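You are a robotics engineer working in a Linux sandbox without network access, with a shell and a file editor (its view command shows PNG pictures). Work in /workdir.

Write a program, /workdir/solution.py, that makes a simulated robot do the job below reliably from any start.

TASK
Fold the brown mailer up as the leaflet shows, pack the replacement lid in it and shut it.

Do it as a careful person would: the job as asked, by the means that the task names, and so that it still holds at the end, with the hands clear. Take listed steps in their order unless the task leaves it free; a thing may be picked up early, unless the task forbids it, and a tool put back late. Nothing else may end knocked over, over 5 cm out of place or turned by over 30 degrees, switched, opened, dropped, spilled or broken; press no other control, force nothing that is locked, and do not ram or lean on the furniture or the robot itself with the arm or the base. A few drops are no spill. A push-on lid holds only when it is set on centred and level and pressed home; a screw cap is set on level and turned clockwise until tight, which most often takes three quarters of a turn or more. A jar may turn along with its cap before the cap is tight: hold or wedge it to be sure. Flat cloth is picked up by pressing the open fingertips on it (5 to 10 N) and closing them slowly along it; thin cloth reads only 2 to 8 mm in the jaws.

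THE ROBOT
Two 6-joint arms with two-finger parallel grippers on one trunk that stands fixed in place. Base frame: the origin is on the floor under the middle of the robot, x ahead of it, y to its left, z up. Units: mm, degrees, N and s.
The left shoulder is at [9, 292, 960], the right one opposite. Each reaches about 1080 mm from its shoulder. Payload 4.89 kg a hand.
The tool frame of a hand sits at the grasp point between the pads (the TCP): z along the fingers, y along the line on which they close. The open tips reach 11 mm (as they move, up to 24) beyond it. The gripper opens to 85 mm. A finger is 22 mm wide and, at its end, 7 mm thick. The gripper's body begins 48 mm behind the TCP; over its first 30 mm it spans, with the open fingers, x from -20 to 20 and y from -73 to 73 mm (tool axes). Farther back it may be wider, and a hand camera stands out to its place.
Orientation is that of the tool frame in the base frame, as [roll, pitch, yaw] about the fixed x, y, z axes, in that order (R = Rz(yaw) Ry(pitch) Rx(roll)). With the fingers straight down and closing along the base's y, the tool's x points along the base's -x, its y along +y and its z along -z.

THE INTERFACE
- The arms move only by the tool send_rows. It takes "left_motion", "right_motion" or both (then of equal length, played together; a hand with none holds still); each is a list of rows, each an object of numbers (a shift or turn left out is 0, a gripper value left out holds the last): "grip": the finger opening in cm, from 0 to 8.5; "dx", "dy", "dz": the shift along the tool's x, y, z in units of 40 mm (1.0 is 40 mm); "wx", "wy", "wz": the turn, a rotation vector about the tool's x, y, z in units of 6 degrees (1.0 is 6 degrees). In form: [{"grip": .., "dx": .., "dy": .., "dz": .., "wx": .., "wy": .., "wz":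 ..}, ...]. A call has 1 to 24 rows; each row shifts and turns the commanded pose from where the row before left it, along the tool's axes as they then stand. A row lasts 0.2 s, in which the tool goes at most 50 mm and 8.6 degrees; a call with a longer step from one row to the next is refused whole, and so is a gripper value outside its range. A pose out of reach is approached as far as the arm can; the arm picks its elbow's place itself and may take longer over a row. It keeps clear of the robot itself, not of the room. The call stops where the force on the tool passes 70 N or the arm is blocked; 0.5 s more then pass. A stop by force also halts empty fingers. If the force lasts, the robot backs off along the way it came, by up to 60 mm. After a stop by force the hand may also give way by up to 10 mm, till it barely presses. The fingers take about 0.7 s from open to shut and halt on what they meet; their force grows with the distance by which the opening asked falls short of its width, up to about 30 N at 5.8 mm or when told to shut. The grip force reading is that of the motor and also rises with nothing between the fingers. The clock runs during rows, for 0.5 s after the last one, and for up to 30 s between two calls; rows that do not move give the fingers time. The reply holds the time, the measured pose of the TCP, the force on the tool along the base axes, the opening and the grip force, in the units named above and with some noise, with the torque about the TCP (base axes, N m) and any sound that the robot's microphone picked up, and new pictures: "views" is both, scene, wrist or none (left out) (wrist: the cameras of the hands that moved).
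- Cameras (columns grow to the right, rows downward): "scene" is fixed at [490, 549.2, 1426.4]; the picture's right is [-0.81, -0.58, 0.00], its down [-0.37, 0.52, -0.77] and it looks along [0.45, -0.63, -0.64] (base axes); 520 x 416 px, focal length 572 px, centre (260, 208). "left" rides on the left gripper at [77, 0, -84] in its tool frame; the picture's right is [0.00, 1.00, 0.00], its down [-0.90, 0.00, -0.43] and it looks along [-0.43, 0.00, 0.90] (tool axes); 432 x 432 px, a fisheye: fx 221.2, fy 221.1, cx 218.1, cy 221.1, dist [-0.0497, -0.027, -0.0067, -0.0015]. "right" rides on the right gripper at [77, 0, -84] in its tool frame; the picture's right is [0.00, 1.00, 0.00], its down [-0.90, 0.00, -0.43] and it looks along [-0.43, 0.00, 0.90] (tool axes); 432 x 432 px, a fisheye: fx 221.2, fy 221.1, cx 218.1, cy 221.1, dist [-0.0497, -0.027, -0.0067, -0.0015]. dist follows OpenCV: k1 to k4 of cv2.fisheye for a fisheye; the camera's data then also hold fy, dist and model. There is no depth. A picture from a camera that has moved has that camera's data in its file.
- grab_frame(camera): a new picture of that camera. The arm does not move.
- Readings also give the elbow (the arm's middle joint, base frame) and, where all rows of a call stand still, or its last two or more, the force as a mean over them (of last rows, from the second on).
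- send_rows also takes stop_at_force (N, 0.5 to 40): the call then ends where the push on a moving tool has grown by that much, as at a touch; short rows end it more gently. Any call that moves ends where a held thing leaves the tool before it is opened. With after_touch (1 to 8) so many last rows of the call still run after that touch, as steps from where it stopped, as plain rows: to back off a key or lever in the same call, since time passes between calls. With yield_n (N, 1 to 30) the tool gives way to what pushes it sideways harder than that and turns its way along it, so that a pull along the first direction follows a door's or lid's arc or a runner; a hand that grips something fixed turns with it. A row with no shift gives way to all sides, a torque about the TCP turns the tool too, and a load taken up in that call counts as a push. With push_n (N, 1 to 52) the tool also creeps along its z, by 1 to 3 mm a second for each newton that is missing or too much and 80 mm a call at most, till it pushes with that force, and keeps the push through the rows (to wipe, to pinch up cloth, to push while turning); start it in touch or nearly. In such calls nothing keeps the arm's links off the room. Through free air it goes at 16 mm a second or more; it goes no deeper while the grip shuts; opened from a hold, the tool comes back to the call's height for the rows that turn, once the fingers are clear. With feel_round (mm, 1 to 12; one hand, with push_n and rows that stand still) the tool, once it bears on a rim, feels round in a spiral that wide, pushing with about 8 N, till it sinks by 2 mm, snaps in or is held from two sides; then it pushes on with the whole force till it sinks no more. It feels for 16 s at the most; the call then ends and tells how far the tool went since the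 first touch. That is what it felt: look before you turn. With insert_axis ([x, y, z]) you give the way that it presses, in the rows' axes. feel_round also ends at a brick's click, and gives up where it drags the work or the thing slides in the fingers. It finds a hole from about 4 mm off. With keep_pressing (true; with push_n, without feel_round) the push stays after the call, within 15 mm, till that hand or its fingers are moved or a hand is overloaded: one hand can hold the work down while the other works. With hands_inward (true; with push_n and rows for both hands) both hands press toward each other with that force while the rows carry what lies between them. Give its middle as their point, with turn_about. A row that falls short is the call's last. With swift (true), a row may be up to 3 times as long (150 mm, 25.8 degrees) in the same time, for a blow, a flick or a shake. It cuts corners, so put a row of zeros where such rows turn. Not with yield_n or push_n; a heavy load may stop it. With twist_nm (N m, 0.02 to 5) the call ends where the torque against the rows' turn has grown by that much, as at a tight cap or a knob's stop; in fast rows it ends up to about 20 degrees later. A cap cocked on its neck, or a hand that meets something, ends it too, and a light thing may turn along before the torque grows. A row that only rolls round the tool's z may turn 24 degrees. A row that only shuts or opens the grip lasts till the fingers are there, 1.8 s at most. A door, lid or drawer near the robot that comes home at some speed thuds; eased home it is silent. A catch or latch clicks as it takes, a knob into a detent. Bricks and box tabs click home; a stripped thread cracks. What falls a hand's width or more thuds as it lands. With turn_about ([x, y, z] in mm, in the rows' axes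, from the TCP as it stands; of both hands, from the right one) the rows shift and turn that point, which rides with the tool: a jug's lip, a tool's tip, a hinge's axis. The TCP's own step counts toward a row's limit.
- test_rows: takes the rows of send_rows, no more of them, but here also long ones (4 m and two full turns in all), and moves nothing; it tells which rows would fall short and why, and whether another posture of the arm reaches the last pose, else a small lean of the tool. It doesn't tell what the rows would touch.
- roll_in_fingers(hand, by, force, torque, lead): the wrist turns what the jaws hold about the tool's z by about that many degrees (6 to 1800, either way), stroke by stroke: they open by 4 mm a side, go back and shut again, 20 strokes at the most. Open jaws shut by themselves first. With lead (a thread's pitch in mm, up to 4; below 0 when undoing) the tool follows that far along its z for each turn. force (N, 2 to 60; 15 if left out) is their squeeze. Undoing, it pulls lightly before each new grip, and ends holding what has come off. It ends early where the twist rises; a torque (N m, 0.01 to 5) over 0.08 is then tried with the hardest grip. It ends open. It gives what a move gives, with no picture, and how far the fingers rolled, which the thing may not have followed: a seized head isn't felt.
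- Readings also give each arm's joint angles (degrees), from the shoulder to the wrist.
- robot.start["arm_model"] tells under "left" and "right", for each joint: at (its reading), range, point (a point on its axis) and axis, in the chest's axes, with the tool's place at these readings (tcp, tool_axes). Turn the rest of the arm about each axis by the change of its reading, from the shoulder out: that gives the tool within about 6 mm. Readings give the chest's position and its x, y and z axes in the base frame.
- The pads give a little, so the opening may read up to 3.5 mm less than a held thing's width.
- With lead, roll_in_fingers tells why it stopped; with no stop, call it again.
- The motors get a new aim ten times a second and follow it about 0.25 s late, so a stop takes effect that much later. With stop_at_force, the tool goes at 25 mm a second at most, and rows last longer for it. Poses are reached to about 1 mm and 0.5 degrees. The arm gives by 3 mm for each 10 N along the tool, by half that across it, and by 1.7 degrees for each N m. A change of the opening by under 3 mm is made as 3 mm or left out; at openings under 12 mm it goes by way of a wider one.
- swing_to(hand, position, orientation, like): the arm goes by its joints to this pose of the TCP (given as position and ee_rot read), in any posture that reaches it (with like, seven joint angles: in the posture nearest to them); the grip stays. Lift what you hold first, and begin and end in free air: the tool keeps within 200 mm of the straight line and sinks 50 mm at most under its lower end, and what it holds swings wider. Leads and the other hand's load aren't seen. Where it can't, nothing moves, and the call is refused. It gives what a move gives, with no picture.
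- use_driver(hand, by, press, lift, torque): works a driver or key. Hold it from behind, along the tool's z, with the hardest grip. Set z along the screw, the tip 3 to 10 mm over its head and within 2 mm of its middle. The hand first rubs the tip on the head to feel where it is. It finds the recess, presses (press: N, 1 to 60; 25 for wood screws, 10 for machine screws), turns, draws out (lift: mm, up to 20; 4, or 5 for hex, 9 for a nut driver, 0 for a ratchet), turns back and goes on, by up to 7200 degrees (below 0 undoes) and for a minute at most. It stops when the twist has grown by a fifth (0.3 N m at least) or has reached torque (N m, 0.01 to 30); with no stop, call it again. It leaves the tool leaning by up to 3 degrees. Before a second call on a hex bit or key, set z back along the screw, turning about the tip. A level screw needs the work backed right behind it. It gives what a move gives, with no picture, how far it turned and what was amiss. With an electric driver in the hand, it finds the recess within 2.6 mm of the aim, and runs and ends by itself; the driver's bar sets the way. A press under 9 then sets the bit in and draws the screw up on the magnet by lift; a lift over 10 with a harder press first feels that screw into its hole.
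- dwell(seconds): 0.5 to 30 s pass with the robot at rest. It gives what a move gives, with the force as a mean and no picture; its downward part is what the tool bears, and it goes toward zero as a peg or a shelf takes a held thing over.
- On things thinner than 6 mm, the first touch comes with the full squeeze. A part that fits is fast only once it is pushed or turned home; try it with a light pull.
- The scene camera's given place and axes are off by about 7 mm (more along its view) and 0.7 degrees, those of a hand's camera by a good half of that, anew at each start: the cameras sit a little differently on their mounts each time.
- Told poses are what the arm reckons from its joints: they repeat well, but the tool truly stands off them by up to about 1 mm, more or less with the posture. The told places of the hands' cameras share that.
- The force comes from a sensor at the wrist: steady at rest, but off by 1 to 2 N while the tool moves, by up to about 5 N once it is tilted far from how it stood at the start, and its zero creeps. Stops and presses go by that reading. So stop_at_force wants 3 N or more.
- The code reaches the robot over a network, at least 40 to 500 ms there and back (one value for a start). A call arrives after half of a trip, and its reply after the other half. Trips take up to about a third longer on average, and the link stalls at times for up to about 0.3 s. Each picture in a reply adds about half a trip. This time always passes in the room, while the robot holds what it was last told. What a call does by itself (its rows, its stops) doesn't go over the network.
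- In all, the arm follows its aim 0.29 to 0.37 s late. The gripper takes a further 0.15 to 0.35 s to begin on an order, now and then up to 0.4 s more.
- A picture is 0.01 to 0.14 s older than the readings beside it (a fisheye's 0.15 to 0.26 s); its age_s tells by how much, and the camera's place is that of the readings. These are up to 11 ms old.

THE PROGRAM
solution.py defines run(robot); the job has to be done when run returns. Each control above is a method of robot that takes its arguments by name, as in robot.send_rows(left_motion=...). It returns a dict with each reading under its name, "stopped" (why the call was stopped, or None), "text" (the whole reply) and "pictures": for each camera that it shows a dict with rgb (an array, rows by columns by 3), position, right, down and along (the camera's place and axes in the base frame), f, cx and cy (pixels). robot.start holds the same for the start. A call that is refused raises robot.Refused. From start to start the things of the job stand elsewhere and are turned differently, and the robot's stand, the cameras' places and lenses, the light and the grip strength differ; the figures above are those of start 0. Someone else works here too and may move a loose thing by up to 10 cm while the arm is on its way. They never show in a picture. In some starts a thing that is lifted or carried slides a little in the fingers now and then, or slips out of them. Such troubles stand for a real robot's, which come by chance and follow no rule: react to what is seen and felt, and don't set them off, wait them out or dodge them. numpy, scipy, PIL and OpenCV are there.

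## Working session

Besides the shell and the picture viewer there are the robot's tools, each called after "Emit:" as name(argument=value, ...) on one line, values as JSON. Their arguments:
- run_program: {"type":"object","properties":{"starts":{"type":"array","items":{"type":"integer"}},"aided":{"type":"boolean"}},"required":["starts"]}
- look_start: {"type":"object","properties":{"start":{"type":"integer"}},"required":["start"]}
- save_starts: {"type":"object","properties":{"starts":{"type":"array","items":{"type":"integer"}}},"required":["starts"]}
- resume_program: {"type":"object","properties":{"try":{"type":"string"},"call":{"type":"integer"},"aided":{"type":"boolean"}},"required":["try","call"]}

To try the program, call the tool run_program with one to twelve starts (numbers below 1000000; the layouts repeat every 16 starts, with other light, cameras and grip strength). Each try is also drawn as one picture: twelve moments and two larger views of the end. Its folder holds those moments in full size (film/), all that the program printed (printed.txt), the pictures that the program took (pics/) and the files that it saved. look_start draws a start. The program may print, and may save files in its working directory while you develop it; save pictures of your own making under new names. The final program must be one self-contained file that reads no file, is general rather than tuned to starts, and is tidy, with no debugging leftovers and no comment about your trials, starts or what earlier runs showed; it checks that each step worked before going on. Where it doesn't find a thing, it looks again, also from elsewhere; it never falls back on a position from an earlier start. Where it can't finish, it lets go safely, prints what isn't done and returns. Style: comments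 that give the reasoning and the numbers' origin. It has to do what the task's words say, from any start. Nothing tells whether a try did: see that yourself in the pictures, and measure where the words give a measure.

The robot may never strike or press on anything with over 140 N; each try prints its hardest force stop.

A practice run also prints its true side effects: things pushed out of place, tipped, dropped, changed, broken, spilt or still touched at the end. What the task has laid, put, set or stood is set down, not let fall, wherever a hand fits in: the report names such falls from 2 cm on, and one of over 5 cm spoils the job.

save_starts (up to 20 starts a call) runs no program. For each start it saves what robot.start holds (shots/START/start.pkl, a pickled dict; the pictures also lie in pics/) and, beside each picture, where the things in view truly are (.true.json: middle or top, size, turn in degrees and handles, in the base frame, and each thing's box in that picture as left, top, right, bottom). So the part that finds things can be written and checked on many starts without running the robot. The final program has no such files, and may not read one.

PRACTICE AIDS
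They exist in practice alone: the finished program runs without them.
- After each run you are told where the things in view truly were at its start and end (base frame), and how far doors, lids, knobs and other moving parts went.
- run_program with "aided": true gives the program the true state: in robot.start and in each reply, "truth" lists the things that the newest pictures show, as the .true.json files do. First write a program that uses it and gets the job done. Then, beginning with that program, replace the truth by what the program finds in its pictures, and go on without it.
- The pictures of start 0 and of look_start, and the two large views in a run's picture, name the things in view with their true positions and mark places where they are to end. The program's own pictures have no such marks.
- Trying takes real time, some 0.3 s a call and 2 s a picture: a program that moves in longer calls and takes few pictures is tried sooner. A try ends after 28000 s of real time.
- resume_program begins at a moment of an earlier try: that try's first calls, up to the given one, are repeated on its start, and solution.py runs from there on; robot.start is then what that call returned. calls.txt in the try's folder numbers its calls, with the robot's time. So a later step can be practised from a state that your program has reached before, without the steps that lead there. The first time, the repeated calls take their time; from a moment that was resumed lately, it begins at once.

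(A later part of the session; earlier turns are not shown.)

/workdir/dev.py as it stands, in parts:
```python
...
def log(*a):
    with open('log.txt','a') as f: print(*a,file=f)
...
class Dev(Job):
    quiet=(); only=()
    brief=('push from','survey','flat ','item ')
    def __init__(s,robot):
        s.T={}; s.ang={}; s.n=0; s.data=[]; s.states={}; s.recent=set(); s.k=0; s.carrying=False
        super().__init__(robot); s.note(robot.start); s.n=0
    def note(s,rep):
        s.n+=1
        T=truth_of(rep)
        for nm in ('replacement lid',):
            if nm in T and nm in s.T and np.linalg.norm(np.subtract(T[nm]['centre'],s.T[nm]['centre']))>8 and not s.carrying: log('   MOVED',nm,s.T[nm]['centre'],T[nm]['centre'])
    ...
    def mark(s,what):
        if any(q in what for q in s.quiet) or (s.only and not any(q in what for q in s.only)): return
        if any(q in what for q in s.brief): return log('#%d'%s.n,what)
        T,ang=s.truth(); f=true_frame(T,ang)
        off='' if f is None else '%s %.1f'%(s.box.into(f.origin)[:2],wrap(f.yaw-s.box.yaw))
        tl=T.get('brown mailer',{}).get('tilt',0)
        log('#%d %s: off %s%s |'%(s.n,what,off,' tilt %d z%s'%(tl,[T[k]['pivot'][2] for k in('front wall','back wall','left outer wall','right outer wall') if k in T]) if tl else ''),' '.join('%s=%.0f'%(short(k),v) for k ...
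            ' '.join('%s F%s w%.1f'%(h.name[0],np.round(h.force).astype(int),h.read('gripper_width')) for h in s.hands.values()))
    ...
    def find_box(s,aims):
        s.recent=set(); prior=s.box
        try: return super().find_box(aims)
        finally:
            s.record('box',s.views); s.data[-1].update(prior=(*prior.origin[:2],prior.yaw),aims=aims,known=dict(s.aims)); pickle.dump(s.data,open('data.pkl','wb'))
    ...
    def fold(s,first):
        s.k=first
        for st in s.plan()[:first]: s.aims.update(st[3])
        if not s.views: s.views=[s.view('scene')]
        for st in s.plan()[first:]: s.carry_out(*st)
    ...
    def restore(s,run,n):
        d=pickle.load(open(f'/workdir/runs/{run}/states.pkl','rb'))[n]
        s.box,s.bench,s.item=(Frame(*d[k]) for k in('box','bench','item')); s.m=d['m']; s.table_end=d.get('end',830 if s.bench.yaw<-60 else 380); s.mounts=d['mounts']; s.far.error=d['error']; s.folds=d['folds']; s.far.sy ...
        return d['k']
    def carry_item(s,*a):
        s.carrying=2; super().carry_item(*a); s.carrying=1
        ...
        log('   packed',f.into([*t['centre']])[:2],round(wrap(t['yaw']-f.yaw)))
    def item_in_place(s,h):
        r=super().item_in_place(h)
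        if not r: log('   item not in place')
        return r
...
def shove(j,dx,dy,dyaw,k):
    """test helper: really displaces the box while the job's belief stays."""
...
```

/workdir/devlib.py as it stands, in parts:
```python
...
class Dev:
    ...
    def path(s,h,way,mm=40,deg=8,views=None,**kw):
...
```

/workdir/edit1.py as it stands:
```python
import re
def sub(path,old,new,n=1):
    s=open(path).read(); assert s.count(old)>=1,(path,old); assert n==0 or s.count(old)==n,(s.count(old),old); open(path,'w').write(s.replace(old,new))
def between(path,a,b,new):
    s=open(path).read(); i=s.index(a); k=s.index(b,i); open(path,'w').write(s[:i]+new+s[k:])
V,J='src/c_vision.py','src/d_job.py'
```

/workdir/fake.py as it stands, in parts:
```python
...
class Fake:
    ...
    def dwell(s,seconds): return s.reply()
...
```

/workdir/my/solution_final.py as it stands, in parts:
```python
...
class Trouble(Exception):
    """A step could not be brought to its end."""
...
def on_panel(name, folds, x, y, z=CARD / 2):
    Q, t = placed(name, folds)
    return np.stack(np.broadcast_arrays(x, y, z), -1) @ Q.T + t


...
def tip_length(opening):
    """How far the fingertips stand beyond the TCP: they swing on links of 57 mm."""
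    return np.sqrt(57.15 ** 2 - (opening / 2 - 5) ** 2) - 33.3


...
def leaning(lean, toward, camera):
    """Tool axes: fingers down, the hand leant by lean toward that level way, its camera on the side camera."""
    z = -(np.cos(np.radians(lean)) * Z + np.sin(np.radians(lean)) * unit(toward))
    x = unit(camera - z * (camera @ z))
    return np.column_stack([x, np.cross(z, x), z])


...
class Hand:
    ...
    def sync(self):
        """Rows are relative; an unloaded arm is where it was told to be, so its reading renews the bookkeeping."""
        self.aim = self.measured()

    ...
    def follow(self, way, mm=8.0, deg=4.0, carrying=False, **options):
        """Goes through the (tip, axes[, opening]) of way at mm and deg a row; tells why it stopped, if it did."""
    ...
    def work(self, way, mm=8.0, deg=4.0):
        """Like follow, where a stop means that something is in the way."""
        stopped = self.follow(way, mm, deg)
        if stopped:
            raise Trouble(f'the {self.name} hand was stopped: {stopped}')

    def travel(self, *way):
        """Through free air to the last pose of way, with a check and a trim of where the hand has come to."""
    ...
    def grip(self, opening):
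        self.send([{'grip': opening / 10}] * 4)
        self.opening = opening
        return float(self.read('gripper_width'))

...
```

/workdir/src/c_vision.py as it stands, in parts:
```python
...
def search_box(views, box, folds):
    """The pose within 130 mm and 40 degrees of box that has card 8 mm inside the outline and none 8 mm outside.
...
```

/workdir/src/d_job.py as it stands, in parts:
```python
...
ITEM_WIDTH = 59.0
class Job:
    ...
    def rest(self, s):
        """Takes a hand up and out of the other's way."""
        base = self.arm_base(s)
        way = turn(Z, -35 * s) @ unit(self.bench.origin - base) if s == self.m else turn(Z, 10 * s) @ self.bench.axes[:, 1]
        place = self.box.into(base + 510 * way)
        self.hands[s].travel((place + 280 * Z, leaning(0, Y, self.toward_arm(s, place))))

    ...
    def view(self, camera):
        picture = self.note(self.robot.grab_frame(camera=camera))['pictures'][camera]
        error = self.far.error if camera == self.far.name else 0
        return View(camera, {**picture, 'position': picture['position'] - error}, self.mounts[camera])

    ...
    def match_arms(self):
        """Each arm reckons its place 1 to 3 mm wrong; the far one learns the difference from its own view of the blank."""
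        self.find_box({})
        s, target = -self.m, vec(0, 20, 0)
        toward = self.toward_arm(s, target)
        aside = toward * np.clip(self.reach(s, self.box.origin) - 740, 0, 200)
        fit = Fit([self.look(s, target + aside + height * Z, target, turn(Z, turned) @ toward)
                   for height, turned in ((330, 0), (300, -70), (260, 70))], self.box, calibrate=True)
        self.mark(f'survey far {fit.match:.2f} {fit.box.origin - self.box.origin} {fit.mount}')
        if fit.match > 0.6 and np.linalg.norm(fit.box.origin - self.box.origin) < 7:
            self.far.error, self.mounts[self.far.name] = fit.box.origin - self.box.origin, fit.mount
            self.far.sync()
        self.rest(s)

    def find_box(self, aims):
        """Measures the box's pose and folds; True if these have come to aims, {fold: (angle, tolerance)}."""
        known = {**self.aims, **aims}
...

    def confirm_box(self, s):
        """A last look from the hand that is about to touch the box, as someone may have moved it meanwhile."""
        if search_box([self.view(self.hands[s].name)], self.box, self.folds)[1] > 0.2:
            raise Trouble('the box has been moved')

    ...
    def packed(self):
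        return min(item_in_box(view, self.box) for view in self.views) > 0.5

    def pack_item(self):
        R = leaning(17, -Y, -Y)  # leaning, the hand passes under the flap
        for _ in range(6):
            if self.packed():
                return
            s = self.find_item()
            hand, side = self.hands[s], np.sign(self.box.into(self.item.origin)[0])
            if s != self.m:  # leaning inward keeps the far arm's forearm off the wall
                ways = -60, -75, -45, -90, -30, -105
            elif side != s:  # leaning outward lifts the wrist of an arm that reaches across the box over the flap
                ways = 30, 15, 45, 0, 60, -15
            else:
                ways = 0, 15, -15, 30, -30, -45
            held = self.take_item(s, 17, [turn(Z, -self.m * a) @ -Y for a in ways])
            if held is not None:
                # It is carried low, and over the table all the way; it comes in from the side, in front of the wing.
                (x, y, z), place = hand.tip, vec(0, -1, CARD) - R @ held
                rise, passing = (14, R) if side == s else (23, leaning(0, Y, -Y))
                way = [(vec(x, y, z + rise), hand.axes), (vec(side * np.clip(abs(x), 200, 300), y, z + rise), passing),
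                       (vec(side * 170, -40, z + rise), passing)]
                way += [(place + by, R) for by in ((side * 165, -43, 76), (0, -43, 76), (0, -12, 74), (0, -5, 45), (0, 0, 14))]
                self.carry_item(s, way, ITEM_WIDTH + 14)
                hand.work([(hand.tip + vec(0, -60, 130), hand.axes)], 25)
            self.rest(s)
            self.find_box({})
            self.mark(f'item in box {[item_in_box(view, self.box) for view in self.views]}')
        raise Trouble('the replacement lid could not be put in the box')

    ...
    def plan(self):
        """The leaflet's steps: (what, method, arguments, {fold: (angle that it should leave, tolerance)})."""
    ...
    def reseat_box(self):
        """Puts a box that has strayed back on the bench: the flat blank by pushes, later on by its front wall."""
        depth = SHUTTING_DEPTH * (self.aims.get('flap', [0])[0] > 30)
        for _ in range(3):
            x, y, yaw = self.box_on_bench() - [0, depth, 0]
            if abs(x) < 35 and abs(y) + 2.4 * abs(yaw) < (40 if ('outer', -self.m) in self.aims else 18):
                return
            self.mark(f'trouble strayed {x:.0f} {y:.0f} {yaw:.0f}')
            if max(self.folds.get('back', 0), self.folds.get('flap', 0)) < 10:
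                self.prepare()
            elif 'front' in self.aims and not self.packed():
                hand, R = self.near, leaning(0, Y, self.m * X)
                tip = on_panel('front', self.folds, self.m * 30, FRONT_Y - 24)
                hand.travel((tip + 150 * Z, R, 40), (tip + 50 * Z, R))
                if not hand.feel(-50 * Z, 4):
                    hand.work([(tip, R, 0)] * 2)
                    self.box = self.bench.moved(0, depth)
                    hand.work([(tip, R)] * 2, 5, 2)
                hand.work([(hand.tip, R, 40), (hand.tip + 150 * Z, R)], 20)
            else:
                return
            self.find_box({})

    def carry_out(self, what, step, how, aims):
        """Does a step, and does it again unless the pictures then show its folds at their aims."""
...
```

```bash
cd /workdir; ./lastlog | cut -c1-260
```

```text
/workdir/runs/095_start248/
#325 shoved: off [-37.9  68.8] 11.7 | Lbe=-25 Lfe=-13 Rbe=-25 back=86 flap=3 front=88 lid=-7 | l F[-1  1  0] w40.0 r F[ 0  0 -1] w0.0
#338 trouble the box has been moved: off [-37.9  68.7] 11.7 | Lbe=-25 Lfe=-13 Rfe=-13 back=86 flap=3 front=88 lid=-7 | l F[-1  0  1] w0.0 r F[-1 -1 -2] w0.0
#361 trouble lost 0.41: off [-37.9  68.8] 11.7 | Lbe=-25 Lfe=-13 Rbe=-25 Rfe=-13 back=86 flap=3 front=88 lid=-7 | l F[-1  1  1] w0.0 r F[ 0  0 -1] w0.0
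#373 FAILED 2 folding the fi | m 0.85 0.87 0.88 0.89 | err [-2.5  0.6  0.1] | bench [-36.6  66.7  12.6] | Rfe=-14(-13) Rbe=-25(-25) front=88(88) back=86(86)
#376 trouble strayed -37 67 13: off [ 2.5 -0.7] -0.1 | Lbe=-25 Lfe=-13 Rbe=-25 back=86 flap=3 front=88 lid=-7 | l F[-1  1  0] w0.0 r F[ 0  0 -1] w0.0
#450 DONE 2 folding the fi | m 0.91 0.91 0.87 0.84 | err [-3.1 -0.6 -0. ] | bench [-1.  -1.3  0.3] | Rfe=87(90) Rbe=90(90) front=80(79) back=77(78)
#519 DONE 3 folding the ot | m 0.95 0.95 0.93 0.90 | err [-3.2 -0.4  0. ] | bench [-1.4 -1.1 -0.3] | Lfe=86(85) Lbe=93(87) front=88(88) back=90(90)
#531 shoved: off [52.6 58.6] -15.1 | Lbe=87 Lfe=85 back=88 flap=3 front=88 lid=-7 | l F[0 0 1] w40.0 r F[ 0 -1 -1] w0.0
#541 trouble the box has been moved: off [52.7 58.7] -15.0 | Lbe=87 Lfe=85 Rbe=90 Rfe=80 back=88 flap=3 front=88 lid=-7 | l F[-1  1  0] w0.0 r F[-1 -3 -3] w0.0
#564 FAILED 4 raising a side | m 0.86 0.87 0.88 0.97 | err [-2.4 -1.3 -0. ] | bench [ 48.9  56.7 -15.4] | Lo=0(0)
#567 trouble strayed 49 57 -15: off [2.5 1.2] -0.0 | Lbe=87 Lfe=85 back=88 flap=3 front=88 lid=-7 | l F[-1  0  1] w0.0 r F[ 0 -1 -1] w0.0
#627 DONE 4 raising a side | m 0.93 0.93 0.93 0.93 | err [-2.8 -0.6 -0. ] | bench [-0.5 -0.5 -0.8] | Lo=46(46)
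#675 DONE 5 raising a side | m 0.94 0.94 0.94 0.94 | err [-3.1 -0.4  0. ] | bench [-0.6 -0.4 -0.4] | Ro=47(46)
```

```bash
cd /workdir; cat > solution.py <<'E'
import sys; sys.path.insert(0,'/workdir')
from dev import *
def run(robot):
    j=Dev(robot); k=j.restore('094_start250',588); j.only=('trouble','shoved')
    j.k=k; j.views=[j.view('scene')]
    for n,by in ((7,(60,50,-20)),(8,(-60,60,25)),(9,None),(10,(70,20,10)),(11,(-50,40,-20)),(12,(30,60,20)),(13,None)):
        if by: shove(j,*by,n)
        j.carry_out(*j.plan()[n])
E
```

```text
(no output)
```

Emit:
resume_program(try="094_start250", call=588, aided=true)

```text
start 250: the program crashed; ended at 2507 s after 732 calls; force stops 0; side effects: post lid was dropped, not set down; replacement lid was let fall 6 cm into its place; picture: runs/096_start250/film.png
truly, at the start (base frame, mm): brown mailer middle [732.0, -92.0, 741.0], turned -67.0 degrees; replacement lid middle [686.0, -339.0, 756.0], turned 31.0 degrees; brown mailer inside top [735.0, -91.0, 743.0], turned -67.0 degrees; brown mailer left inner wall middle [659.0, 80.0, 741.0], turned to 0.0 degrees (shut 90.0, open 0.0); brown mailer left wall top middle [672.0, 51.0, 741.0], turned to 0.0 degrees (shut 90.0, open 0.0); brown mailer right front ear middle [699.0, -231.0, 741.0], turned to -0.0 degrees (shut 90.0, open 0.0); brown mailer left front ear middle [610.0, -19.0, 741.0], turned to -0.0 degrees (shut 90.0, open 0.0); brown mailer left outer wall middle [684.0, 21.0, 741.0], turned to -0.0 degrees (shut 90.0, open 0.0); brown mailer right inner wall middle [804.0, -264.0, 741.0], turned to 0.0 degrees (shut 90.0, open 0.0); brown mailer right wall top middle [792.0, -235.0, 741.0], turned to 0.0 degrees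 (shut 90.0, open 0.0); brown mailer left back ear middle [765.0, 46.0, 741.0], turned to 0.0 degrees (shut 90.0, open 0.0); brown mailer right outer wall middle [779.0, -205.0, 741.0], turned to -0.0 degrees (shut 90.0, open 0.0); brown mailer front wall middle [653.0, -125.0, 741.0], turned to 0.0 degrees (shut 90.0, open 0.0); brown mailer left lid wing middle [849.0, 69.0, 741.0], turned to 0.0 degrees (shut 90.0, open 0.0); brown mailer right back ear middle [854.0, -165.0, 741.0], turned to 0.0 degrees (shut 90.0, open 0.0); brown mailer back wall middle [811.0, -59.0, 741.0], turned to -0.0 degrees (shut 90.0, open 0.0)
truly, at the end (base frame, mm): brown mailer back wall middle [801.0, 272.0, 771.0], turned to 90.9 degrees (shut 90.0, open 0.0); brown mailer lid middle [746.0, 264.0, 797.0], turned to 91.5 degrees (shut 90.0, open 0.0); brown mailer right wall top middle [759.0, 175.0, 800.0], turned to 89.3 degrees (shut 90.0, open 0.0); brown mailer right inner wall middle [758.0, 179.0, 771.0], turned to 90.0 degrees (shut 90.0, open 0.0); brown mailer right outer wall middle [759.0, 172.0, 771.0], turned to 89.5 degrees (shut 90.0, open 0.0); brown mailer left wall top middle [733.0, 354.0, 799.0], turned to 93.1 degrees (shut 90.0, open 0.0); brown mailer left lid wing middle [735.0, 345.0, 776.0], turned to 93.0 degrees (shut 90.0, open 0.0); brown mailer left inner wall middle [733.0, 350.0, 771.0], turned to 86.2 degrees (shut 90.0, open 0.0); brown mailer left outer wall middle [732.0, 357.0, 771.0], turned to 89.5 degrees (shut 90.0, open 0.0); brown mailer front wall middle [689.0, 256.0, 770.0], turned to 89.5 degrees (shut 90.0, open 0.0); leaflet middle [1241.0, 16.0, 873.0], turned -94.0 degrees
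truly, parts that move: brown mailer left inner wall turns from 90 (shut) to 0 (open) degrees: 0 at the start, 0 to 109.4 on the way, 86.2 at the end; brown mailer left wall top turns from 90 (shut) to 0 (open) degrees: 0 at the start, -0.1 to 99.4 on the way, 93.1 at the end; brown mailer right front ear turns from 90 (shut) to 0 (open) degrees: -0 at the start, -27.9 to 151.7 on the way, 89.5 at the end; brown mailer left front ear turns from 90 (shut) to 0 (open) degrees: -0 at the start, -27.9 to 145.8 on the way, 89.5 at the end; brown mailer left outer wall turns from 90 (shut) to 0 (open) degrees: -0 at the start, -0 to 90.4 on the way, 89.5 at the end; brown mailer right inner wall turns from 90 (shut) to 0 (open) degrees: 0 at the start, 0 to 109.7 on the way, 90 at the end; brown mailer right wall top turns from 90 (shut) to 0 (open) degrees: 0 at the start, -0.1 to 98.9 on the way, 89.3 at the end; brown mailer left back ear turns from 90 (shut) to 0 (open) degrees: 0 at the start, -49.1 to 149.9 on the way, 89.5 at the end
~^^^^^^
  File "/workdir/src/d_job.py", line 143, in find_box
    self.views = self.look_at_box(from_behind=known.get('lid', [0])[0] > 80)
                 ~~~~~~~~~~~~~~~~^^^^^^^^^^^^^^^^^^^^^^^^^^^^^^^^^^^^^^^^^^^
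  File "/workdir/src/d_job.py", line 90, in look_at_box
    views.append(self.look(self.m, vec(self.m * 40, 160, 235), vec(self.m * 40, 90, 0), self.m * X))
                 ~~~~~~~~~^^^^^^^^^^^^^^^^^^^^^^^^^^^^^^^^^^^^^^^^^^^^^^^^^^^^^^^^^^^^^^^^^^^^^^^^^
  File "/workdir/src/d_job.py", line 74, in look
    hand.travel((eye - 77 * x + (84 + tip_length(0)) * z, np.column_stack([x, np.cross(z, x), z]), 0))
    ~~~~~~~~~~~^^^^^^^^^^^^^^^^^^^^^^^^^^^^^^^^^^^^^^^^^^^^^^^^^^^^^^^^^^^^^^^^^^^^^^^^^^^^^^^^^^^^^^^
  File "/workdir/src/b_motion.py", line 112, in travel
    raise Trouble(f'the {self.name} hand cannot reach its place')
dev.Trouble: the left hand cannot reach its place

During handling of the above exception, another exception occurred:

Traceback (most recent call last):
  File "solution.py", line 8, in run
    j.carry_out(*j.plan()[n])
    ~~~~~~~~~~~^^^^^^^^^^^^^^
  File "/workdir/src/d_job.py", line 932, in carry_out
    done = self.find_box(aims) and step not in (self.fold_ears, self.pack_item)
           ~~~~~~~~~~~~~^^^^^^
  File "/workdir/dev.py", line 69, in find_box
    try: return super().find_box(aims)
                ~~~~~~~~~~~~~~~~^^^^^^
  File "/workdir/src/d_job.py", line 143, in find_box
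    self.views = self.look_at_box(from_behind=known.get('lid', [0])[0] > 80)
                 ~~~~~~~~~~~~~~~~^^^^^^^^^^^^^^^^^^^^^^^^^^^^^^^^^^^^^^^^^^^
  File "/workdir/src/d_job.py", line 90, in look_at_box
    views.append(self.look(self.m, vec(self.m * 40, 160, 235), vec(self.m * 40, 90, 0), self.m * X))
                 ~~~~~~~~~^^^^^^^^^^^^^^^^^^^^^^^^^^^^^^^^^^^^^^^^^^^^^^^^^^^^^^^^^^^^^^^^^^^^^^^^^
  File "/workdir/src/d_job.py", line 74, in look
    hand.travel((eye - 77 * x + (84 + tip_length(0)) * z, np.column_stack([x, np.cross(z, x), z]), 0))
    ~~~~~~~~~~~^^^^^^^^^^^^^^^^^^^^^^^^^^^^^^^^^^^^^^^^^^^^^^^^^^^^^^^^^^^^^^^^^^^^^^^^^^^^^^^^^^^^^^^
  File "/workdir/src/b_motion.py", line 112, in travel
    raise Trouble(f'the {self.name} hand cannot reach its place')
dev.Trouble: the left hand cannot reach its place
```

```bash
cd /workdir; ./lastlog | cut -c1-260
```

```text
/workdir/runs/096_start250/
#603 shoved: off [60.8 48.5] -20.2 | Lfe=84 Lo=34 | l F[0 0 0] w40.0 r F[-1  0  0] w46.0
#612 trouble the box has been moved: off [60.7 48.5] -20.4 | Lbe=89 Lfe=84 Lo=34 Ri=86 Ro=90 Rt=93 back=89 flap=4 front=90 lid=-11 | l F[0 0 0] w46.0 r F[1 0 0] w40.0
#632 trouble lost 0.05: off [60.8 48.4] -20.3 | Lbe=89 Lfe=84 Lo=34 Ri=86 Rt=93 back=89 flap=4 front=90 lid=-11 | l F[-1  0  0] w0.0 r F[-1  1 -1] w40.0
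#645 FAILED 7 rolling a side | m 0.72 0.72 0.72 0.92 | err [-1.2 -2.  -0. ] | bench [ 58.9  45.1 -19.9] | Lo=39(34) Lt=-5(-0) Li=-4(-0) front=91(90) back=89(89)
#648 trouble strayed 59 45 -20: off [1.2 2.1] 0.1 | Lfe=84 Lo=34 | l F[0 0 1] w0.0 r F[0 0 0] w40.0
   TEXT heard: click, click
#738 DONE 7 rolling a side | m 0.87 0.89 0.76 0.69 | err [-1.3 -2.2  0. ] | bench [-1.2 -2.2 -0.1] | Lo=89(90) Lt=95(94) Li=85(86) front=91(90) back=87(89)
#752 shoved: off [-59.5  61.4] 25.2 | Lbe=90 Lfe=90 Li=86 Lo=90 Lt=94 back=89 flap=4 front=90 lid=-12 | l F[ 0 -1  0] w40.0 r F[-1  0  0] w40.4
#762 trouble the box has been moved: off [-59.4  61.4] 25.2 | Lbe=90 Li=86 Lo=90 Lt=94 Ri=88 Ro=90 Rt=91 back=89 flap=4 front=90 lid=-12 | l F[-1 -1  1] w0.0 r F[0 0 0] w54.4
#783 FAILED 8 folding a wing | m 0.72 0.72 0.79 0.79 | err [-2.5 -0.   0.1] | bench [-62.8  58.2  25.2] | Rw=1(0)
#786 trouble strayed -63 58 25: off [2.5 0.1] -0.0 | Lbe=90 Li=86 Lo=90 Lt=94 back=89 flap=4 front=90 lid=-12 | l F[0 0 0] w0.0 r F[-1  1  0] w54.4
#851 DONE 8 folding a wing | m 0.90 0.84 0.83 0.79 | err [-1.6 -1.8  0.4] | bench [-0.2 -1.1  0.6] | Rw=98(97)
#896 DONE 9 folding a wing | m 0.89 0.85 0.85 0.84 | err [-1.3 -1.7  0.3] | bench [-0.6 -1.2  0.5] | Lw=98(93)
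#910 shoved: off [70.9 21.7] 10.4 | Li=86 Lo=90 Lt=93 Lw=93 flap=4 | l F[0 0 0] w40.0 r F[0 0 0] w0.0
#922 trouble the box has been moved: off [70.9 21.3] 10.2 | Li=86 Lo=90 Lt=93 Lw=93 Ri=88 Ro=90 Rt=91 Rw=96 back=90 flap=4 front=90 lid=-8 | l F[ 0 -1  0] w60.0 r F[ 0  0 -1] w40.0
#941 trouble lost 0.19: off [70.9 21.3] 10.2 | Li=86 Lo=90 Lt=93 Lw=93 Ri=88 Ro=90 Rt=91 Rw=96 back=90 flap=4 front=90 lid=-8 | l F[-1  0  0] w0.0 r F[ 0  0 -1] w40.0
#954 FAILED 10 folding the tu | m 0.68 0.87 0.87 0.88 | err [-1.6 -0.7  0.2] | bench [68.8 19.7 10.8] | lid=-7(-8) flap=4(4)
#957 trouble strayed 69 20 11: off [1.6 1.1] 0.1 | Li=86 Lo=90 Lt=93 Lw=93 flap=4 | l F[1 0 0] w0.0 r F[-1  0 -1] w40.0
#1024 DONE 10 folding the tu | m 0.88 0.87 0.83 0.72 | err [-1.4 -0.7  0.1] | bench [-1.9 35.9  0.3] | lid=-4(-5) flap=52(54)
#1037 shoved: off [-49.9  39.9] -19.7 | Li=86 Lo=90 Lt=93 Lw=93 Rw=96 flap=54 front=90 lid=-5 | l F[0 0 0] w40.0 r F[-1  0  0] w40.4
   item [0.2 2.8 9. ] at [579.1  64.8]
   STOP stopped in row 6 (right hand): the held thing left the tool; the commanded pose is now the measured one
   STOP stopped in row 4 (right hand): the held thing left the tool; the commanded pose is now the measured one
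#1080 trouble lost 0.08: off [-59.3  42.8] -19.2 | Li=86 Lo=90 Lt=93 Lw=93 Rfe=90 Ri=90 Ro=90 Rt=89 Rw=96 back=91 flap=54 front=90 lid=-5 | l F[0 0 0] w0.0 r F[-1  0  0] w73.2
   packed [12.1 13.5] -96
#1106 DONE 11 packing the re | m 0.91 | err [-1.4 -1.5  0.1] | bench [-63.4  77.4 -18.7] | 
   MOVED replacement lid [711.0, 294.0, 758.0] [764.0, 250.0, 758.0]
#1117 shoved: off [30.4 61.6] 19.7 | Li=86 Lo=90 Lt=93 Lw=93 flap=54 front=90 | l F[1 0 0] w40.0 r F[-1  0  0] w73.2
#1120 trouble strayed -63 41 -19: off [30.4 61.6] 19.7 | Li=86 Lo=90 Lt=93 Lw=93 flap=54 front=90 | l F[1 0 0] w40.0 r F[-1  0  0] w73.2
#1127 trouble the box has been moved: off [30.4 61.4] 19.5 | Li=86 Lt=93 Lw=93 Ri=90 Ro=90 Rt=89 Rw=96 back=91 flap=54 front=90 lid=-6 | l F[0 0 0] w0.0 r F[-1  0 -1] w73.2
#1147 trouble lost 0.17: off [30.4 61.4] 19.6 | Li=86 Lo=90 Lt=93 Lw=93 Ri=90 Ro=90 Rt=89 Rw=96 back=91 flap=54 front=90 lid=-6 | l F[1 0 0] w0.0 r F[ 0 -1  0] w73.2
#1158 FAILED 12 lowering the l | m 0.68 0.53 0.91 0.91 | err [-1.7 -0.7  0.4] | bench [-16.6 125.1   1.2] | lid=-5(-6) flap=53(54)
#1161 trouble strayed -17 89 1: off [1.8 0.8] -0.3 | Li=86 Lo=90 Lt=93 Lw=93 flap=54 front=90 | l F[0 0 0] w0.0 r F[-1 -1 -1] w73.2
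#1187 DONE 12 lowering the l | m 0.91 0.92 0.63 0.63 | err [-1.7 -0.4  0.3] | bench [-16.4 129.5   1.2] | lid=50(51) flap=68(66)
#1190 trouble strayed -16 94 1: off [1.7 0.3] -0.3 | Li=86 Lo=90 Lt=93 Lw=93 flap=66 front=90 lid=51 | l F[1 0 0] w0.0 r F[-1  0  0] w73.2
#1209 trouble strayed -17 94 3: off [1.5 0.6] -0.3 | Li=86 Lo=90 Lt=93 Lw=93 flap=54 front=91 lid=52 | l F[0 0 0] w0.0 r F[-1  0  0] w73.2
#1230 trouble strayed -19 92 5: off [1.5 0.5] -0.2 | Li=86 Lo=90 Lt=93 Lw=93 flap=54 front=91 lid=52 | l F[ 0 -1  0] w0.0 r F[-1  0  0] w73.2
   MOVED replacement lid [767.0, 253.0, 756.0] [758.0, 255.0, 756.0]
   TEXT left hand out of reach, approached as far as the arm can: row 12 (row 12: joint 3 at its end (1 is at the shoulder); short by 16.0 mm and 6.0 degrees)
   TEXT left hand out of reach, approached as far as the arm can: row 2 (row 2: joint 3 at its end (1 is at the shoulder); short by 10.0 mm and 3.0 degrees)
   TEXT left hand out of reach, approached as far as the arm can: row 1 (row 1: joint 3 at its end (1 is at the shoulder); short by 9.0 mm and 3.0 degrees)
   TEXT left hand out of reach, approached as far as the arm can: row 1 (row 1: joint 3 at its end (1 is at the shoulder); short by 7.0 mm and 2.0 degrees)
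#1301 trouble the left hand cannot reach its place: off [ 1.6 -0.7] -0.1 | Li=86 Lo=90 Lt=93 Lw=93 Ri=90 Ro=90 Rt=89 Rw=96 back=91 flap=88 front=90 lid=92 | l F[ 0 -1  0] w0.0 r F[-1  0  0] w36.0
   TEXT left hand out of reach, approached as far as the arm can: row 1 (row 1: joint 3 at its end (1 is at the shoulder); short by 6.0 mm and 0.0 degrees)
   TEXT left hand out of reach, approached as far as the arm can: row 12 (row 12: joint 3 at its end (1 is at the shoulder); short by 18.0 mm and 7.0 degrees)
   TEXT left hand out of reach, approached as far as the arm can: row 1 (row 1: joint 3 at its end (1 is at the shoulder); short by 5.0 mm and 2.0 degrees)
   TEXT left hand out of reach, approached as far as the arm can: row 1 (row 1: joint 3 at its end (1 is at the shoulder); short by 5.0 mm and 1.0 degrees)
   TEXT left hand out of reach, approached as far as the arm can: row 1 (row 1: joint 3 at its end (1 is at the shoulder); short by 4.0 mm and 1.0 degrees)
```

```bash
cd /workdir; cat > e.py <<'E'
from edit1 import *
sub(J,'''        hand.travel((eye - 77 * x + (84 + tip_length(0)) * z, np.column_stack([x, np.cross(z, x), z]), 0))
        self.note(self.robot.dwell(seconds=0.5))  # a picture is up to 0.26 s older than its camera's place
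''','''        hand.work([(eye - 77 * x + (84 + tip_length(0)) * z, np.column_stack([x, np.cross(z, x), z]), 0)], 40, 8)
        self.note(self.robot.dwell(seconds=1))  # a picture is up to 0.26 s older than its camera's place
        hand.sync()
''')
between(J,'    def confirm_box(self, s):','    def item_in_place(','''    def box_in_place(self, s):
        """A last look from the hand that is about to touch the box, as someone may have moved it meanwhile."""
        gain = search_box([self.view(self.hands[s].name)], self.box, self.folds)[1]
        self.mark(f'gain {gain:.2f}')
        return gain < 0.2

    def confirm_box(self, s):
        if not self.box_in_place(s):
            raise Trouble('the box has been moved')

''')
sub(J,'''            elif 'front' in self.aims and not self.packed():
                hand, R = self.near, leaning(0, Y, self.m * X)
                tip = on_panel('front', self.folds, self.m * 30, FRONT_Y - 24)
                hand.travel((tip + 150 * Z, R, 40), (tip + 50 * Z, R))
''','''            elif 'front' in self.aims and self.folds['lid'] < 20:
                hand, R = self.near, leaning(0, Y, self.m * X)
                tip = on_panel('front', self.folds, self.m * 40, FRONT_Y - 24)
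                hand.travel((tip + 150 * Z, R, 30), (tip + 50 * Z, R))
''')
sub(J,"hand.work([(hand.tip, R, 40), (hand.tip + 150 * Z, R)], 20)","hand.work([(hand.tip, R, 30), (hand.tip + 150 * Z, R)], 20)")
between(J,"                way += [(place + by, R)","            self.rest(s)\n            self.find_box({})",'''                over = [(place + by, R) for by in ((side * 165, -43, 76), (0, -43, 76), (0, -12, 74), (0, -5, 45), (0, 0, 14))]
                if hand.follow(way[:2], 15, 5, carrying=True):
                    self.carry_item(s, [])
                elif self.box_in_place(s):
                    self.carry_item(s, way[2:] + over, ITEM_WIDTH + 14)
                    hand.work([(hand.tip + vec(0, -60, 130), hand.axes)], 25)
                else:
                    self.carry_item(s, way[:1])
''')
sub(J,"            self.rest(s)\n            self.find_box({})\n            self.mark(f'item in box","            self.rest(s)\n            self.find_box({})\n            self.reseat_box()\n            self.mark(f'item in box")
E
python e.py; grep -n "def pack_item" -A40 src/d_job.py
sed -i "s/brief=('push from','survey','flat ','item ')/brief=('push from','survey','flat ','item ','gain')/" dev.py
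cat > solution.py <<'E'
import sys; sys.path.insert(0,'/workdir')
from dev import *
def run(robot):
    j=Dev(robot); k=j.restore('094_start250',792); j.only=('trouble','shoved','gain','item')
    j.k=k; j.views=[j.view('scene')]
    for n,by in ((11,(-50,40,-20)),(12,(30,60,20)),(13,None)):
        if by: shove(j,*by,n)
        j.carry_out(*j.plan()[n])
E
```

```text
745:    def pack_item(self):
746-        R = leaning(17, -Y, -Y)  # leaning, the hand passes under the flap
747-        for _ in range(6):
748-            if self.packed():
749-                return
750-            s = self.find_item()
751-            hand, side = self.hands[s], np.sign(self.box.into(self.item.origin)[0])
752-            if s != self.m:  # leaning inward keeps the far arm's forearm off the wall
753-                ways = -60, -75, -45, -90, -30, -105
754-            elif side != s:  # leaning outward lifts the wrist of an arm that reaches across the box over the flap
755-                ways = 30, 15, 45, 0, 60, -15
756-            else:
757-                ways = 0, 15, -15, 30, -30, -45
758-            held = self.take_item(s, 17, [turn(Z, -self.m * a) @ -Y for a in ways])
759-            if held is not None:
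760-                # It is carried low, and over the table all the way; it comes in from the side, in front of the wing.
761-                (x, y, z), place = hand.tip, vec(0, -1, CARD) - R @ held
762-                rise, passing = (14, R) if side == s else (23, leaning(0, Y, -Y))
763-                way = [(vec(x, y, z + rise), hand.axes), (vec(side * np.clip(abs(x), 200, 300), y, z + rise), passing),
764-                       (vec(side * 170, -40, z + rise), passing)]
765-                over = [(place + by, R) for by in ((side * 165, -43, 76), (0, -43, 76), (0, -12, 74), (0, -5, 45), (0, 0, 14))]
766-                if hand.follow(way[:2], 15, 5, carrying=True):
767-                    self.carry_item(s, [])
768-                elif self.box_in_place(s):
769-                    self.carry_item(s, way[2:] + over, ITEM_WIDTH + 14)
770-                    hand.work([(hand.tip + vec(0, -60, 130), hand.axes)], 25)
771-                else:
772-                    self.carry_item(s, way[:1])
773-            self.rest(s)
774-            self.find_box({})
775-            self.reseat_box()
776-            self.mark(f'item in box {[item_in_box(view, self.box) for view in self.views]}')
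777-        raise Trouble('the replacement lid could not be put in the box')
778-
779-    def lid_pose(self, ajar, flap, on_flap=0.0):
780-        """The point of the outer face that far along the flap from its crease, with the lid ajar by that angle."""
781-        return on_panel('flap', {'back': 90, 'lid': 90 - ajar, 'flap': flap}, 0, FLAP_Y + on_flap, 0)
782-
783-    def lower_lid(self):
784-        """Brings the lid down with the flap outside, so that it stays half shut.
785-
```

Emit:
resume_program(try="094_start250", call=792, aided=true)

```text
start 250: the program ran to its end; ended at 2027 s after 212 calls; force stops 0; side effects: post lid was dropped, not set down; replacement lid was let fall 9 cm into its place; picture: runs/097_start250/film.png
truly, at the start (base frame, mm): brown mailer middle [732.0, -92.0, 741.0], turned -67.0 degrees; replacement lid middle [686.0, -339.0, 756.0], turned 31.0 degrees; brown mailer inside top [735.0, -91.0, 743.0], turned -67.0 degrees; brown mailer left inner wall middle [659.0, 80.0, 741.0], turned to 0.0 degrees (shut 90.0, open 0.0); brown mailer left wall top middle [672.0, 51.0, 741.0], turned to 0.0 degrees (shut 90.0, open 0.0); brown mailer right front ear middle [699.0, -231.0, 741.0], turned to -0.0 degrees (shut 90.0, open 0.0); brown mailer left front ear middle [610.0, -19.0, 741.0], turned to -0.0 degrees (shut 90.0, open 0.0); brown mailer left outer wall middle [684.0, 21.0, 741.0], turned to -0.0 degrees (shut 90.0, open 0.0); brown mailer right inner wall middle [804.0, -264.0, 741.0], turned to 0.0 degrees (shut 90.0, open 0.0); brown mailer right wall top middle [792.0, -235.0, 741.0], turned to 0.0 degrees (shut 90.0, open 0.0); brown mailer left back ear middle [765.0, 46.0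, 741.0], turned to 0.0 degrees (shut 90.0, open 0.0); brown mailer right outer wall middle [779.0, -205.0, 741.0], turned to -0.0 degrees (shut 90.0, open 0.0); brown mailer front wall middle [653.0, -125.0, 741.0], turned to 0.0 degrees (shut 90.0, open 0.0); brown mailer left lid wing middle [849.0, 69.0, 741.0], turned to 0.0 degrees (shut 90.0, open 0.0); brown mailer right back ear middle [854.0, -165.0, 741.0], turned to 0.0 degrees (shut 90.0, open 0.0); brown mailer back wall middle [811.0, -59.0, 741.0], turned to -0.0 degrees (shut 90.0, open 0.0)
truly, at the end (base frame, mm): brown mailer left wall top middle [664.0, 335.0, 799.0], turned to 93.1 degrees (shut 90.0, open 0.0); brown mailer left outer wall middle [664.0, 338.0, 771.0], turned to 89.5 degrees (shut 90.0, open 0.0); brown mailer left inner wall middle [664.0, 331.0, 771.0], turned to 86.2 degrees (shut 90.0, open 0.0); brown mailer lid middle [666.0, 245.0, 797.0], turned to 91.5 degrees (shut 90.0, open 0.0); brown mailer front wall middle [608.0, 244.0, 770.0], turned to 89.5 degrees (shut 90.0, open 0.0)
truly, parts that move: brown mailer left inner wall turns from 90 (shut) to 0 (open) degrees: 0 at the start, 0 to 110 on the way, 86.2 at the end; brown mailer left wall top turns from 90 (shut) to 0 (open) degrees: 0 at the start, -0.1 to 99 on the way, 93.1 at the end; brown mailer right front ear turns from 90 (shut) to 0 (open) degrees: -0 at the start, -0 to 90 on the way, 89.5 at the end; brown mailer left front ear turns from 90 (shut) to 0 (open) degrees: -0 at the start, -0 to 90 on the way, 89.5 at the end; brown mailer left outer wall turns from 90 (shut) to 0 (open) degrees: -0 at the start, -0 to 90.4 on the way, 89.5 at the end; brown mailer right inner wall turns from 90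 (shut) to 0 (open) degrees: 0 at the start, 0 to 89.2 on the way, 86.6 at the end; brown mailer right wall top turns from 90 (shut) to 0 (open) degrees: 0 at the start, 0 to 94.1 on the way, 92.7 at the end; brown mailer left back ear turns from 90 (shut) to 0 (open) degrees: 0 at the start, 0 to 90 on the way, 89.5 at the end
While lowering the lid: the box has been moved.
```

```bash
cd /workdir; ./lastlog | cut -c1-260
```

```text
/workdir/runs/097_start250/
#803 shoved: off [-48.9  39.5] -19.4 | Lbe=90 Lfe=90 Li=86 Lo=90 Lt=93 Lw=96 Rw=96 flap=54 front=90 lid=-6 | l F[ 0 -1  0] w40.0 r F[-1  0 -1] w40.4
#806 item 1.83
#810 item close 1.90
#813 item close 1.90
   item [0.8 3.2 9. ] at [578.5  65. ]
#818 item gripped 58.3
   MOVED replacement lid [685.0, -338.0, 758.0] [687.0, -56.0, 772.0]
#820 gain 0.02
#822 item carried False
   STOP stopped in row 4 (right hand): the held thing left the tool; the commanded pose is now the measured one
#836 trouble lost 0.23: off [-54.4  36.8] -21.1 | Li=86 Lo=90 Lt=93 Lw=96 Rfe=90 Ri=86 Ro=90 Rt=93 Rw=96 back=91 flap=54 front=90 lid=-6 | l F[-1  0  0] w0.0 r F[-1  0  0] w73.2
#849 trouble strayed -60 33 -20: off [1.3 1.6] -0.3 | Li=86 Lo=90 Lt=93 Lw=96 Rt=93 Rw=96 back=91 flap=54 front=90 lid=-6 | l F[0 0 0] w0.0 r F[-1  0 -1] w73.2
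   MOVED replacement lid [706.0, 269.0, 756.0] [686.0, 215.0, 757.0]
#865 item in box [np.float32(0.98072344), np.float32(1.0)]
   packed [30.2 23.1] -157
#875 DONE 11 packing the re | m 0.90 | err [-1.7 -0.8  0.3] | bench [-0.7 37.3  0.1] | 
   MOVED replacement lid [687.0, 214.0, 758.0] [757.0, 195.0, 758.0]
#886 shoved: off [31.5 61.8] 19.8 | Li=86 Lo=90 Lt=93 Lw=96 flap=54 | l F[ 0 -1  0] w40.0 r F[-1  0 -1] w73.2
#889 gain 0.89
#892 trouble the box has been moved: off [31.5 61.8] 19.8 | Li=86 Lo=90 Lt=93 Lw=96 Ri=86 Ro=90 Rt=93 Rw=96 back=91 flap=54 front=90 lid=-7 | l F[ 0 -1  0] w0.0 r F[-1  0 -1] w73.2
#904 trouble lost 0.34: off [31.5 61.8] 19.8 | Li=86 Lo=90 Lt=93 Lw=96 Ri=86 Ro=90 Rt=93 Rw=96 back=91 flap=54 front=90 lid=-7 | l F[0 0 0] w0.0 r F[-1  0  0] w73.2
   TEXT left hand out of reach, approached as far as the arm can: row 7 (row 7: joint 3 at its end (1 is at the shoulder); short by 11.0 mm and 2.0 degrees)
#912 FAILED 12 lowering the l | m 0.69 0.50 0.60 0.89 | err [-2.1 -0.6  0.2] | bench [28.8 97.9 20.2] | lid=-5(-7) flap=53(54)
#915 trouble strayed 29 62 20: off [2.1 0.5] -0.2 | Li=86 Lo=90 Lt=93 Lw=96 flap=54 | l F[0 0 0] w0.0 r F[-1  0 -1] w73.2
   MOVED replacement lid [758.0, 196.0, 757.0] [686.0, 215.0, 757.0]
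#934 gain 0.00
#954 DONE 12 lowering the l | m 0.90 0.91 0.63 0.64 | err [-1.4 -0.1 -0.1] | bench [ 0.5 40.   0.3] | lid=50(51) flap=67(66)
#959 gain 0.00
#1004 DONE 13 tucking the fl | m 0.83 0.78 0.77 0.68 | err [-2.4 -1.2  0.1] | bench [-0.9 38.8  0.5] | lid=89(92) flap=84(88)
```

```bash
cd /workdir; cat > e.py <<'E'
from edit1 import *
between(J,"                       (vec(side * 170, -40, z + rise), passing)]","            self.rest(s)\n            self.find_box({})",'''                       (vec(side * 170, -40, z + rise), passing), (place + vec(side * 165, -43, 76), R)]
                if hand.follow(way, 15, 5, carrying=True):
                    self.carry_item(s, [])
                elif self.box_in_place(s):
                    way = [(place + by, R) for by in ((0, -43, 76), (0, -12, 74), (0, -5, 45), (0, 0, 14))]
                    self.carry_item(s, way, ITEM_WIDTH + 14)
                    hand.work([(hand.tip + vec(0, -60, 130), hand.axes)], 25)
                else:
                    self.carry_item(s, way[::-1])
''')
E
python e.py
cat > solution.py <<'E'
import sys; sys.path.insert(0,'/workdir')
from dev import *
def run(robot):
    j=Dev(robot); k=j.restore('094_start250',792); j.only=('trouble','shoved','gain','item')
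    j.k=k; j.views=[j.view('scene')]
    for n,by in ((11,(-50,40,-20)),):
        if by: shove(j,*by,n)
        j.carry_out(*j.plan()[n])
E
```

```text
(no output)
```

Emit:
resume_program(try="094_start250", call=792, aided=true)

```text
start 250: the program ran to its end; ended at 1839 s after 124 calls; force stops 0; side effects: none; picture: runs/098_start250/film.png
truly, at the start (base frame, mm): brown mailer middle [732.0, -92.0, 741.0], turned -67.0 degrees; replacement lid middle [686.0, -339.0, 756.0], turned 31.0 degrees; brown mailer inside top [735.0, -91.0, 743.0], turned -67.0 degrees; brown mailer left inner wall middle [659.0, 80.0, 741.0], turned to 0.0 degrees (shut 90.0, open 0.0); brown mailer left wall top middle [672.0, 51.0, 741.0], turned to 0.0 degrees (shut 90.0, open 0.0); brown mailer right front ear middle [699.0, -231.0, 741.0], turned to -0.0 degrees (shut 90.0, open 0.0); brown mailer left front ear middle [610.0, -19.0, 741.0], turned to -0.0 degrees (shut 90.0, open 0.0); brown mailer left outer wall middle [684.0, 21.0, 741.0], turned to -0.0 degrees (shut 90.0, open 0.0); brown mailer right inner wall middle [804.0, -264.0, 741.0], turned to 0.0 degrees (shut 90.0, open 0.0); brown mailer right wall top middle [792.0, -235.0, 741.0], turned to 0.0 degrees (shut 90.0, open 0.0); brown mailer left back ear middle [765.0, 46.0, 741.0], turned to 0.0 degrees (shut 90.0, open 0.0); brown mailer right outer wall middle [779.0, -205.0, 741.0], turned to -0.0 degrees (shut 90.0, open 0.0); brown mailer front wall middle [653.0, -125.0, 741.0], turned to 0.0 degrees (shut 90.0, open 0.0); brown mailer left lid wing middle [849.0, 69.0, 741.0], turned to 0.0 degrees (shut 90.0, open 0.0); brown mailer right back ear middle [854.0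, -165.0, 741.0], turned to 0.0 degrees (shut 90.0, open 0.0); brown mailer back wall middle [811.0, -59.0, 741.0], turned to -0.0 degrees (shut 90.0, open 0.0)
truly, at the end (base frame, mm): brown mailer middle [661.0, 245.0, 741.0], turned -90.0 degrees; replacement lid middle [663.0, 246.0, 759.0], turned 120.0 degrees; brown mailer inside top [665.0, 245.0, 743.0], turned -90.0 degrees; brown mailer left lid wing middle [701.0, 325.0, 857.0], turned to 95.9 degrees (shut 90.0, open 0.0); brown mailer left wall top middle [661.0, 335.0, 799.0], turned to 93.2 degrees (shut 90.0, open 0.0); brown mailer left outer wall middle [661.0, 339.0, 771.0], turned to 89.5 degrees (shut 90.0, open 0.0); brown mailer left inner wall middle [661.0, 332.0, 771.0], turned to 86.1 degrees (shut 90.0, open 0.0); brown mailer tuck flap middle [708.0, 245.0, 926.0], turned to 53.7 degrees (shut 90.0, open 0.0); brown mailer lid middle [722.0, 245.0, 854.0], turned to -5.8 degrees (shut 90.0, open 0.0); brown mailer front wall middle [605.0, 245.0, 770.0], turned to 90.1 degrees (shut 90.0, open 0.0)
truly, parts that move: brown mailer left inner wall turns from 90 (shut) to 0 (open) degrees: 0 at the start, 0 to 86.1 on the way, 86.1 at the end; brown mailer left wall top turns from 90 (shut) to 0 (open) degrees: 0 at the start, 0 to 93.2 on the way, 93.2 at the end; brown mailer right front ear turns from 90 (shut) to 0 (open) degrees: -0 at the start, -0 to 89.5 on the way, 89.5 at the end; brown mailer left front ear turns from 90 (shut) to 0 (open) degrees: -0 at the start, -0 to -0 on the way, -0 at the end; brown mailer left outer wall turns from 90 (shut) to 0 (open) degrees: -0 at the start, -0 to 89.5 on the way, 89.5 at the end; brown mailer right inner wall turns from 90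 (shut) to 0 (open) degrees: 0 at the start, 0 to 89.2 on the way, 89.2 at the end; brown mailer right wall top turns from 90 (shut) to 0 (open) degrees: 0 at the start, 0 to 90.1 on the way, 90.1 at the end; brown mailer left back ear turns from 90 (shut) to 0 (open) degrees: 0 at the start, 0 to 0 on the way, 0 at the end
```

```bash
cd /workdir; ./lastlog | cut -c1-260
```

```text
/workdir/runs/098_start250/
#805 shoved: off [-49.2  38.9] -20.2 | Li=86 Lo=90 Lt=93 Lw=96 Rw=96 flap=54 front=90 lid=-6 | l F[0 0 0] w40.0 r F[-1  0 -1] w40.4
#808 item 1.83
#813 item close 1.90
#816 item close 1.90
   item [0.8 3.2 9. ] at [578.5  65. ]
#823 item gripped 58.3
   MOVED replacement lid [684.0, -337.0, 759.0] [662.0, -5.0, 773.0]
   MOVED replacement lid [662.0, -5.0, 773.0] [620.0, 82.0, 838.0]
#826 gain 0.65
#829 item carried True
#846 trouble strayed -54 35 -19: off [0.4 1.2] -0.5 | Li=86 Lo=90 Lt=93 Lw=96 Rw=96 flap=54 front=90 lid=-6 | l F[ 0 -1  0] w0.0 r F[-1  0  0] w85.2
#865 item in box [np.float32(0.0), np.float32(0.0)]
#868 item 1.84
#874 item close 1.90
#877 item close 1.90
   item [-0.6  4.   9. ] at [577.5  62.5]
#884 item gripped 58.8
   MOVED replacement lid [682.0, -336.0, 759.0] [664.0, -7.0, 773.0]
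   MOVED replacement lid [664.0, -7.0, 773.0] [620.0, 80.0, 838.0]
#887 gain 0.02
#889 item carried True
#906 item in box [np.float32(1.0), np.float32(1.0)]
   packed [-0.9  1.8] -150
#916 DONE 11 packing the re | m 0.90 | err [-1.5 -0.9  0.2] | bench [-0.4 35.4  0.1] | 
```

```bash
cd /workdir; grep -h "packed" runs/0[789]*/log.txt | tr -s ' ' | tr '\n' ';' | cut -c1-1500
cat > solution.py <<'E'
import sys; sys.path.insert(0,'/workdir')
from dev import *
class T(Dev):
    drops=0
    def carry_item(s,h,way,*a):
        if s.drops<2 and len(way)==4:
            hand=s.hands[h]
            if s.drops==1:
                p,R=way[0]; hand.work([(p+vec(60,-14,0),R)],15,5)
            s.drops+=1
            hand.grip(66); hand.grip(52); log('   dropped by the test')
        super().carry_item(h,way,*a)
def run(robot):
    j=T(robot); k=j.restore('094_start250',792); j.only=('trouble','shoved','gain','item')
    j.fold(k)
E
```

```text
 packed [ 2.9 -3.7] -143; packed [ 4.5 -3.7] -144; packed [-0.6 -2.6] 131; packed [-3.4 -2.4] -48; packed [-2.1 1.5] -73; packed [-0.9 1.6] -145; packed [-2.7 -5.6] 45; packed [-4. -0.5] 58; packed [ 2.6 -5. ] -143; packed [-0.5 -0.6] -123; packed [ 0.6 -3.5] 129; packed [-3. 12.8] -46; packed [ 0.5 -8. ] 45; packed [-3.9 -7. ] 61; packed [0.8 0.4] -126; packed [-0.1 -4.4] -150; packed [-3. -0.7] -66; packed [-2.3 2.5] -49; packed [-0.6 -1.8] -117; packed [-3.2 0.7] -60; packed [-2. 0.2] -59; packed [12.1 13.5] -96; packed [30.2 23.1] -157; packed [-0.9 1.8] -150;
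```

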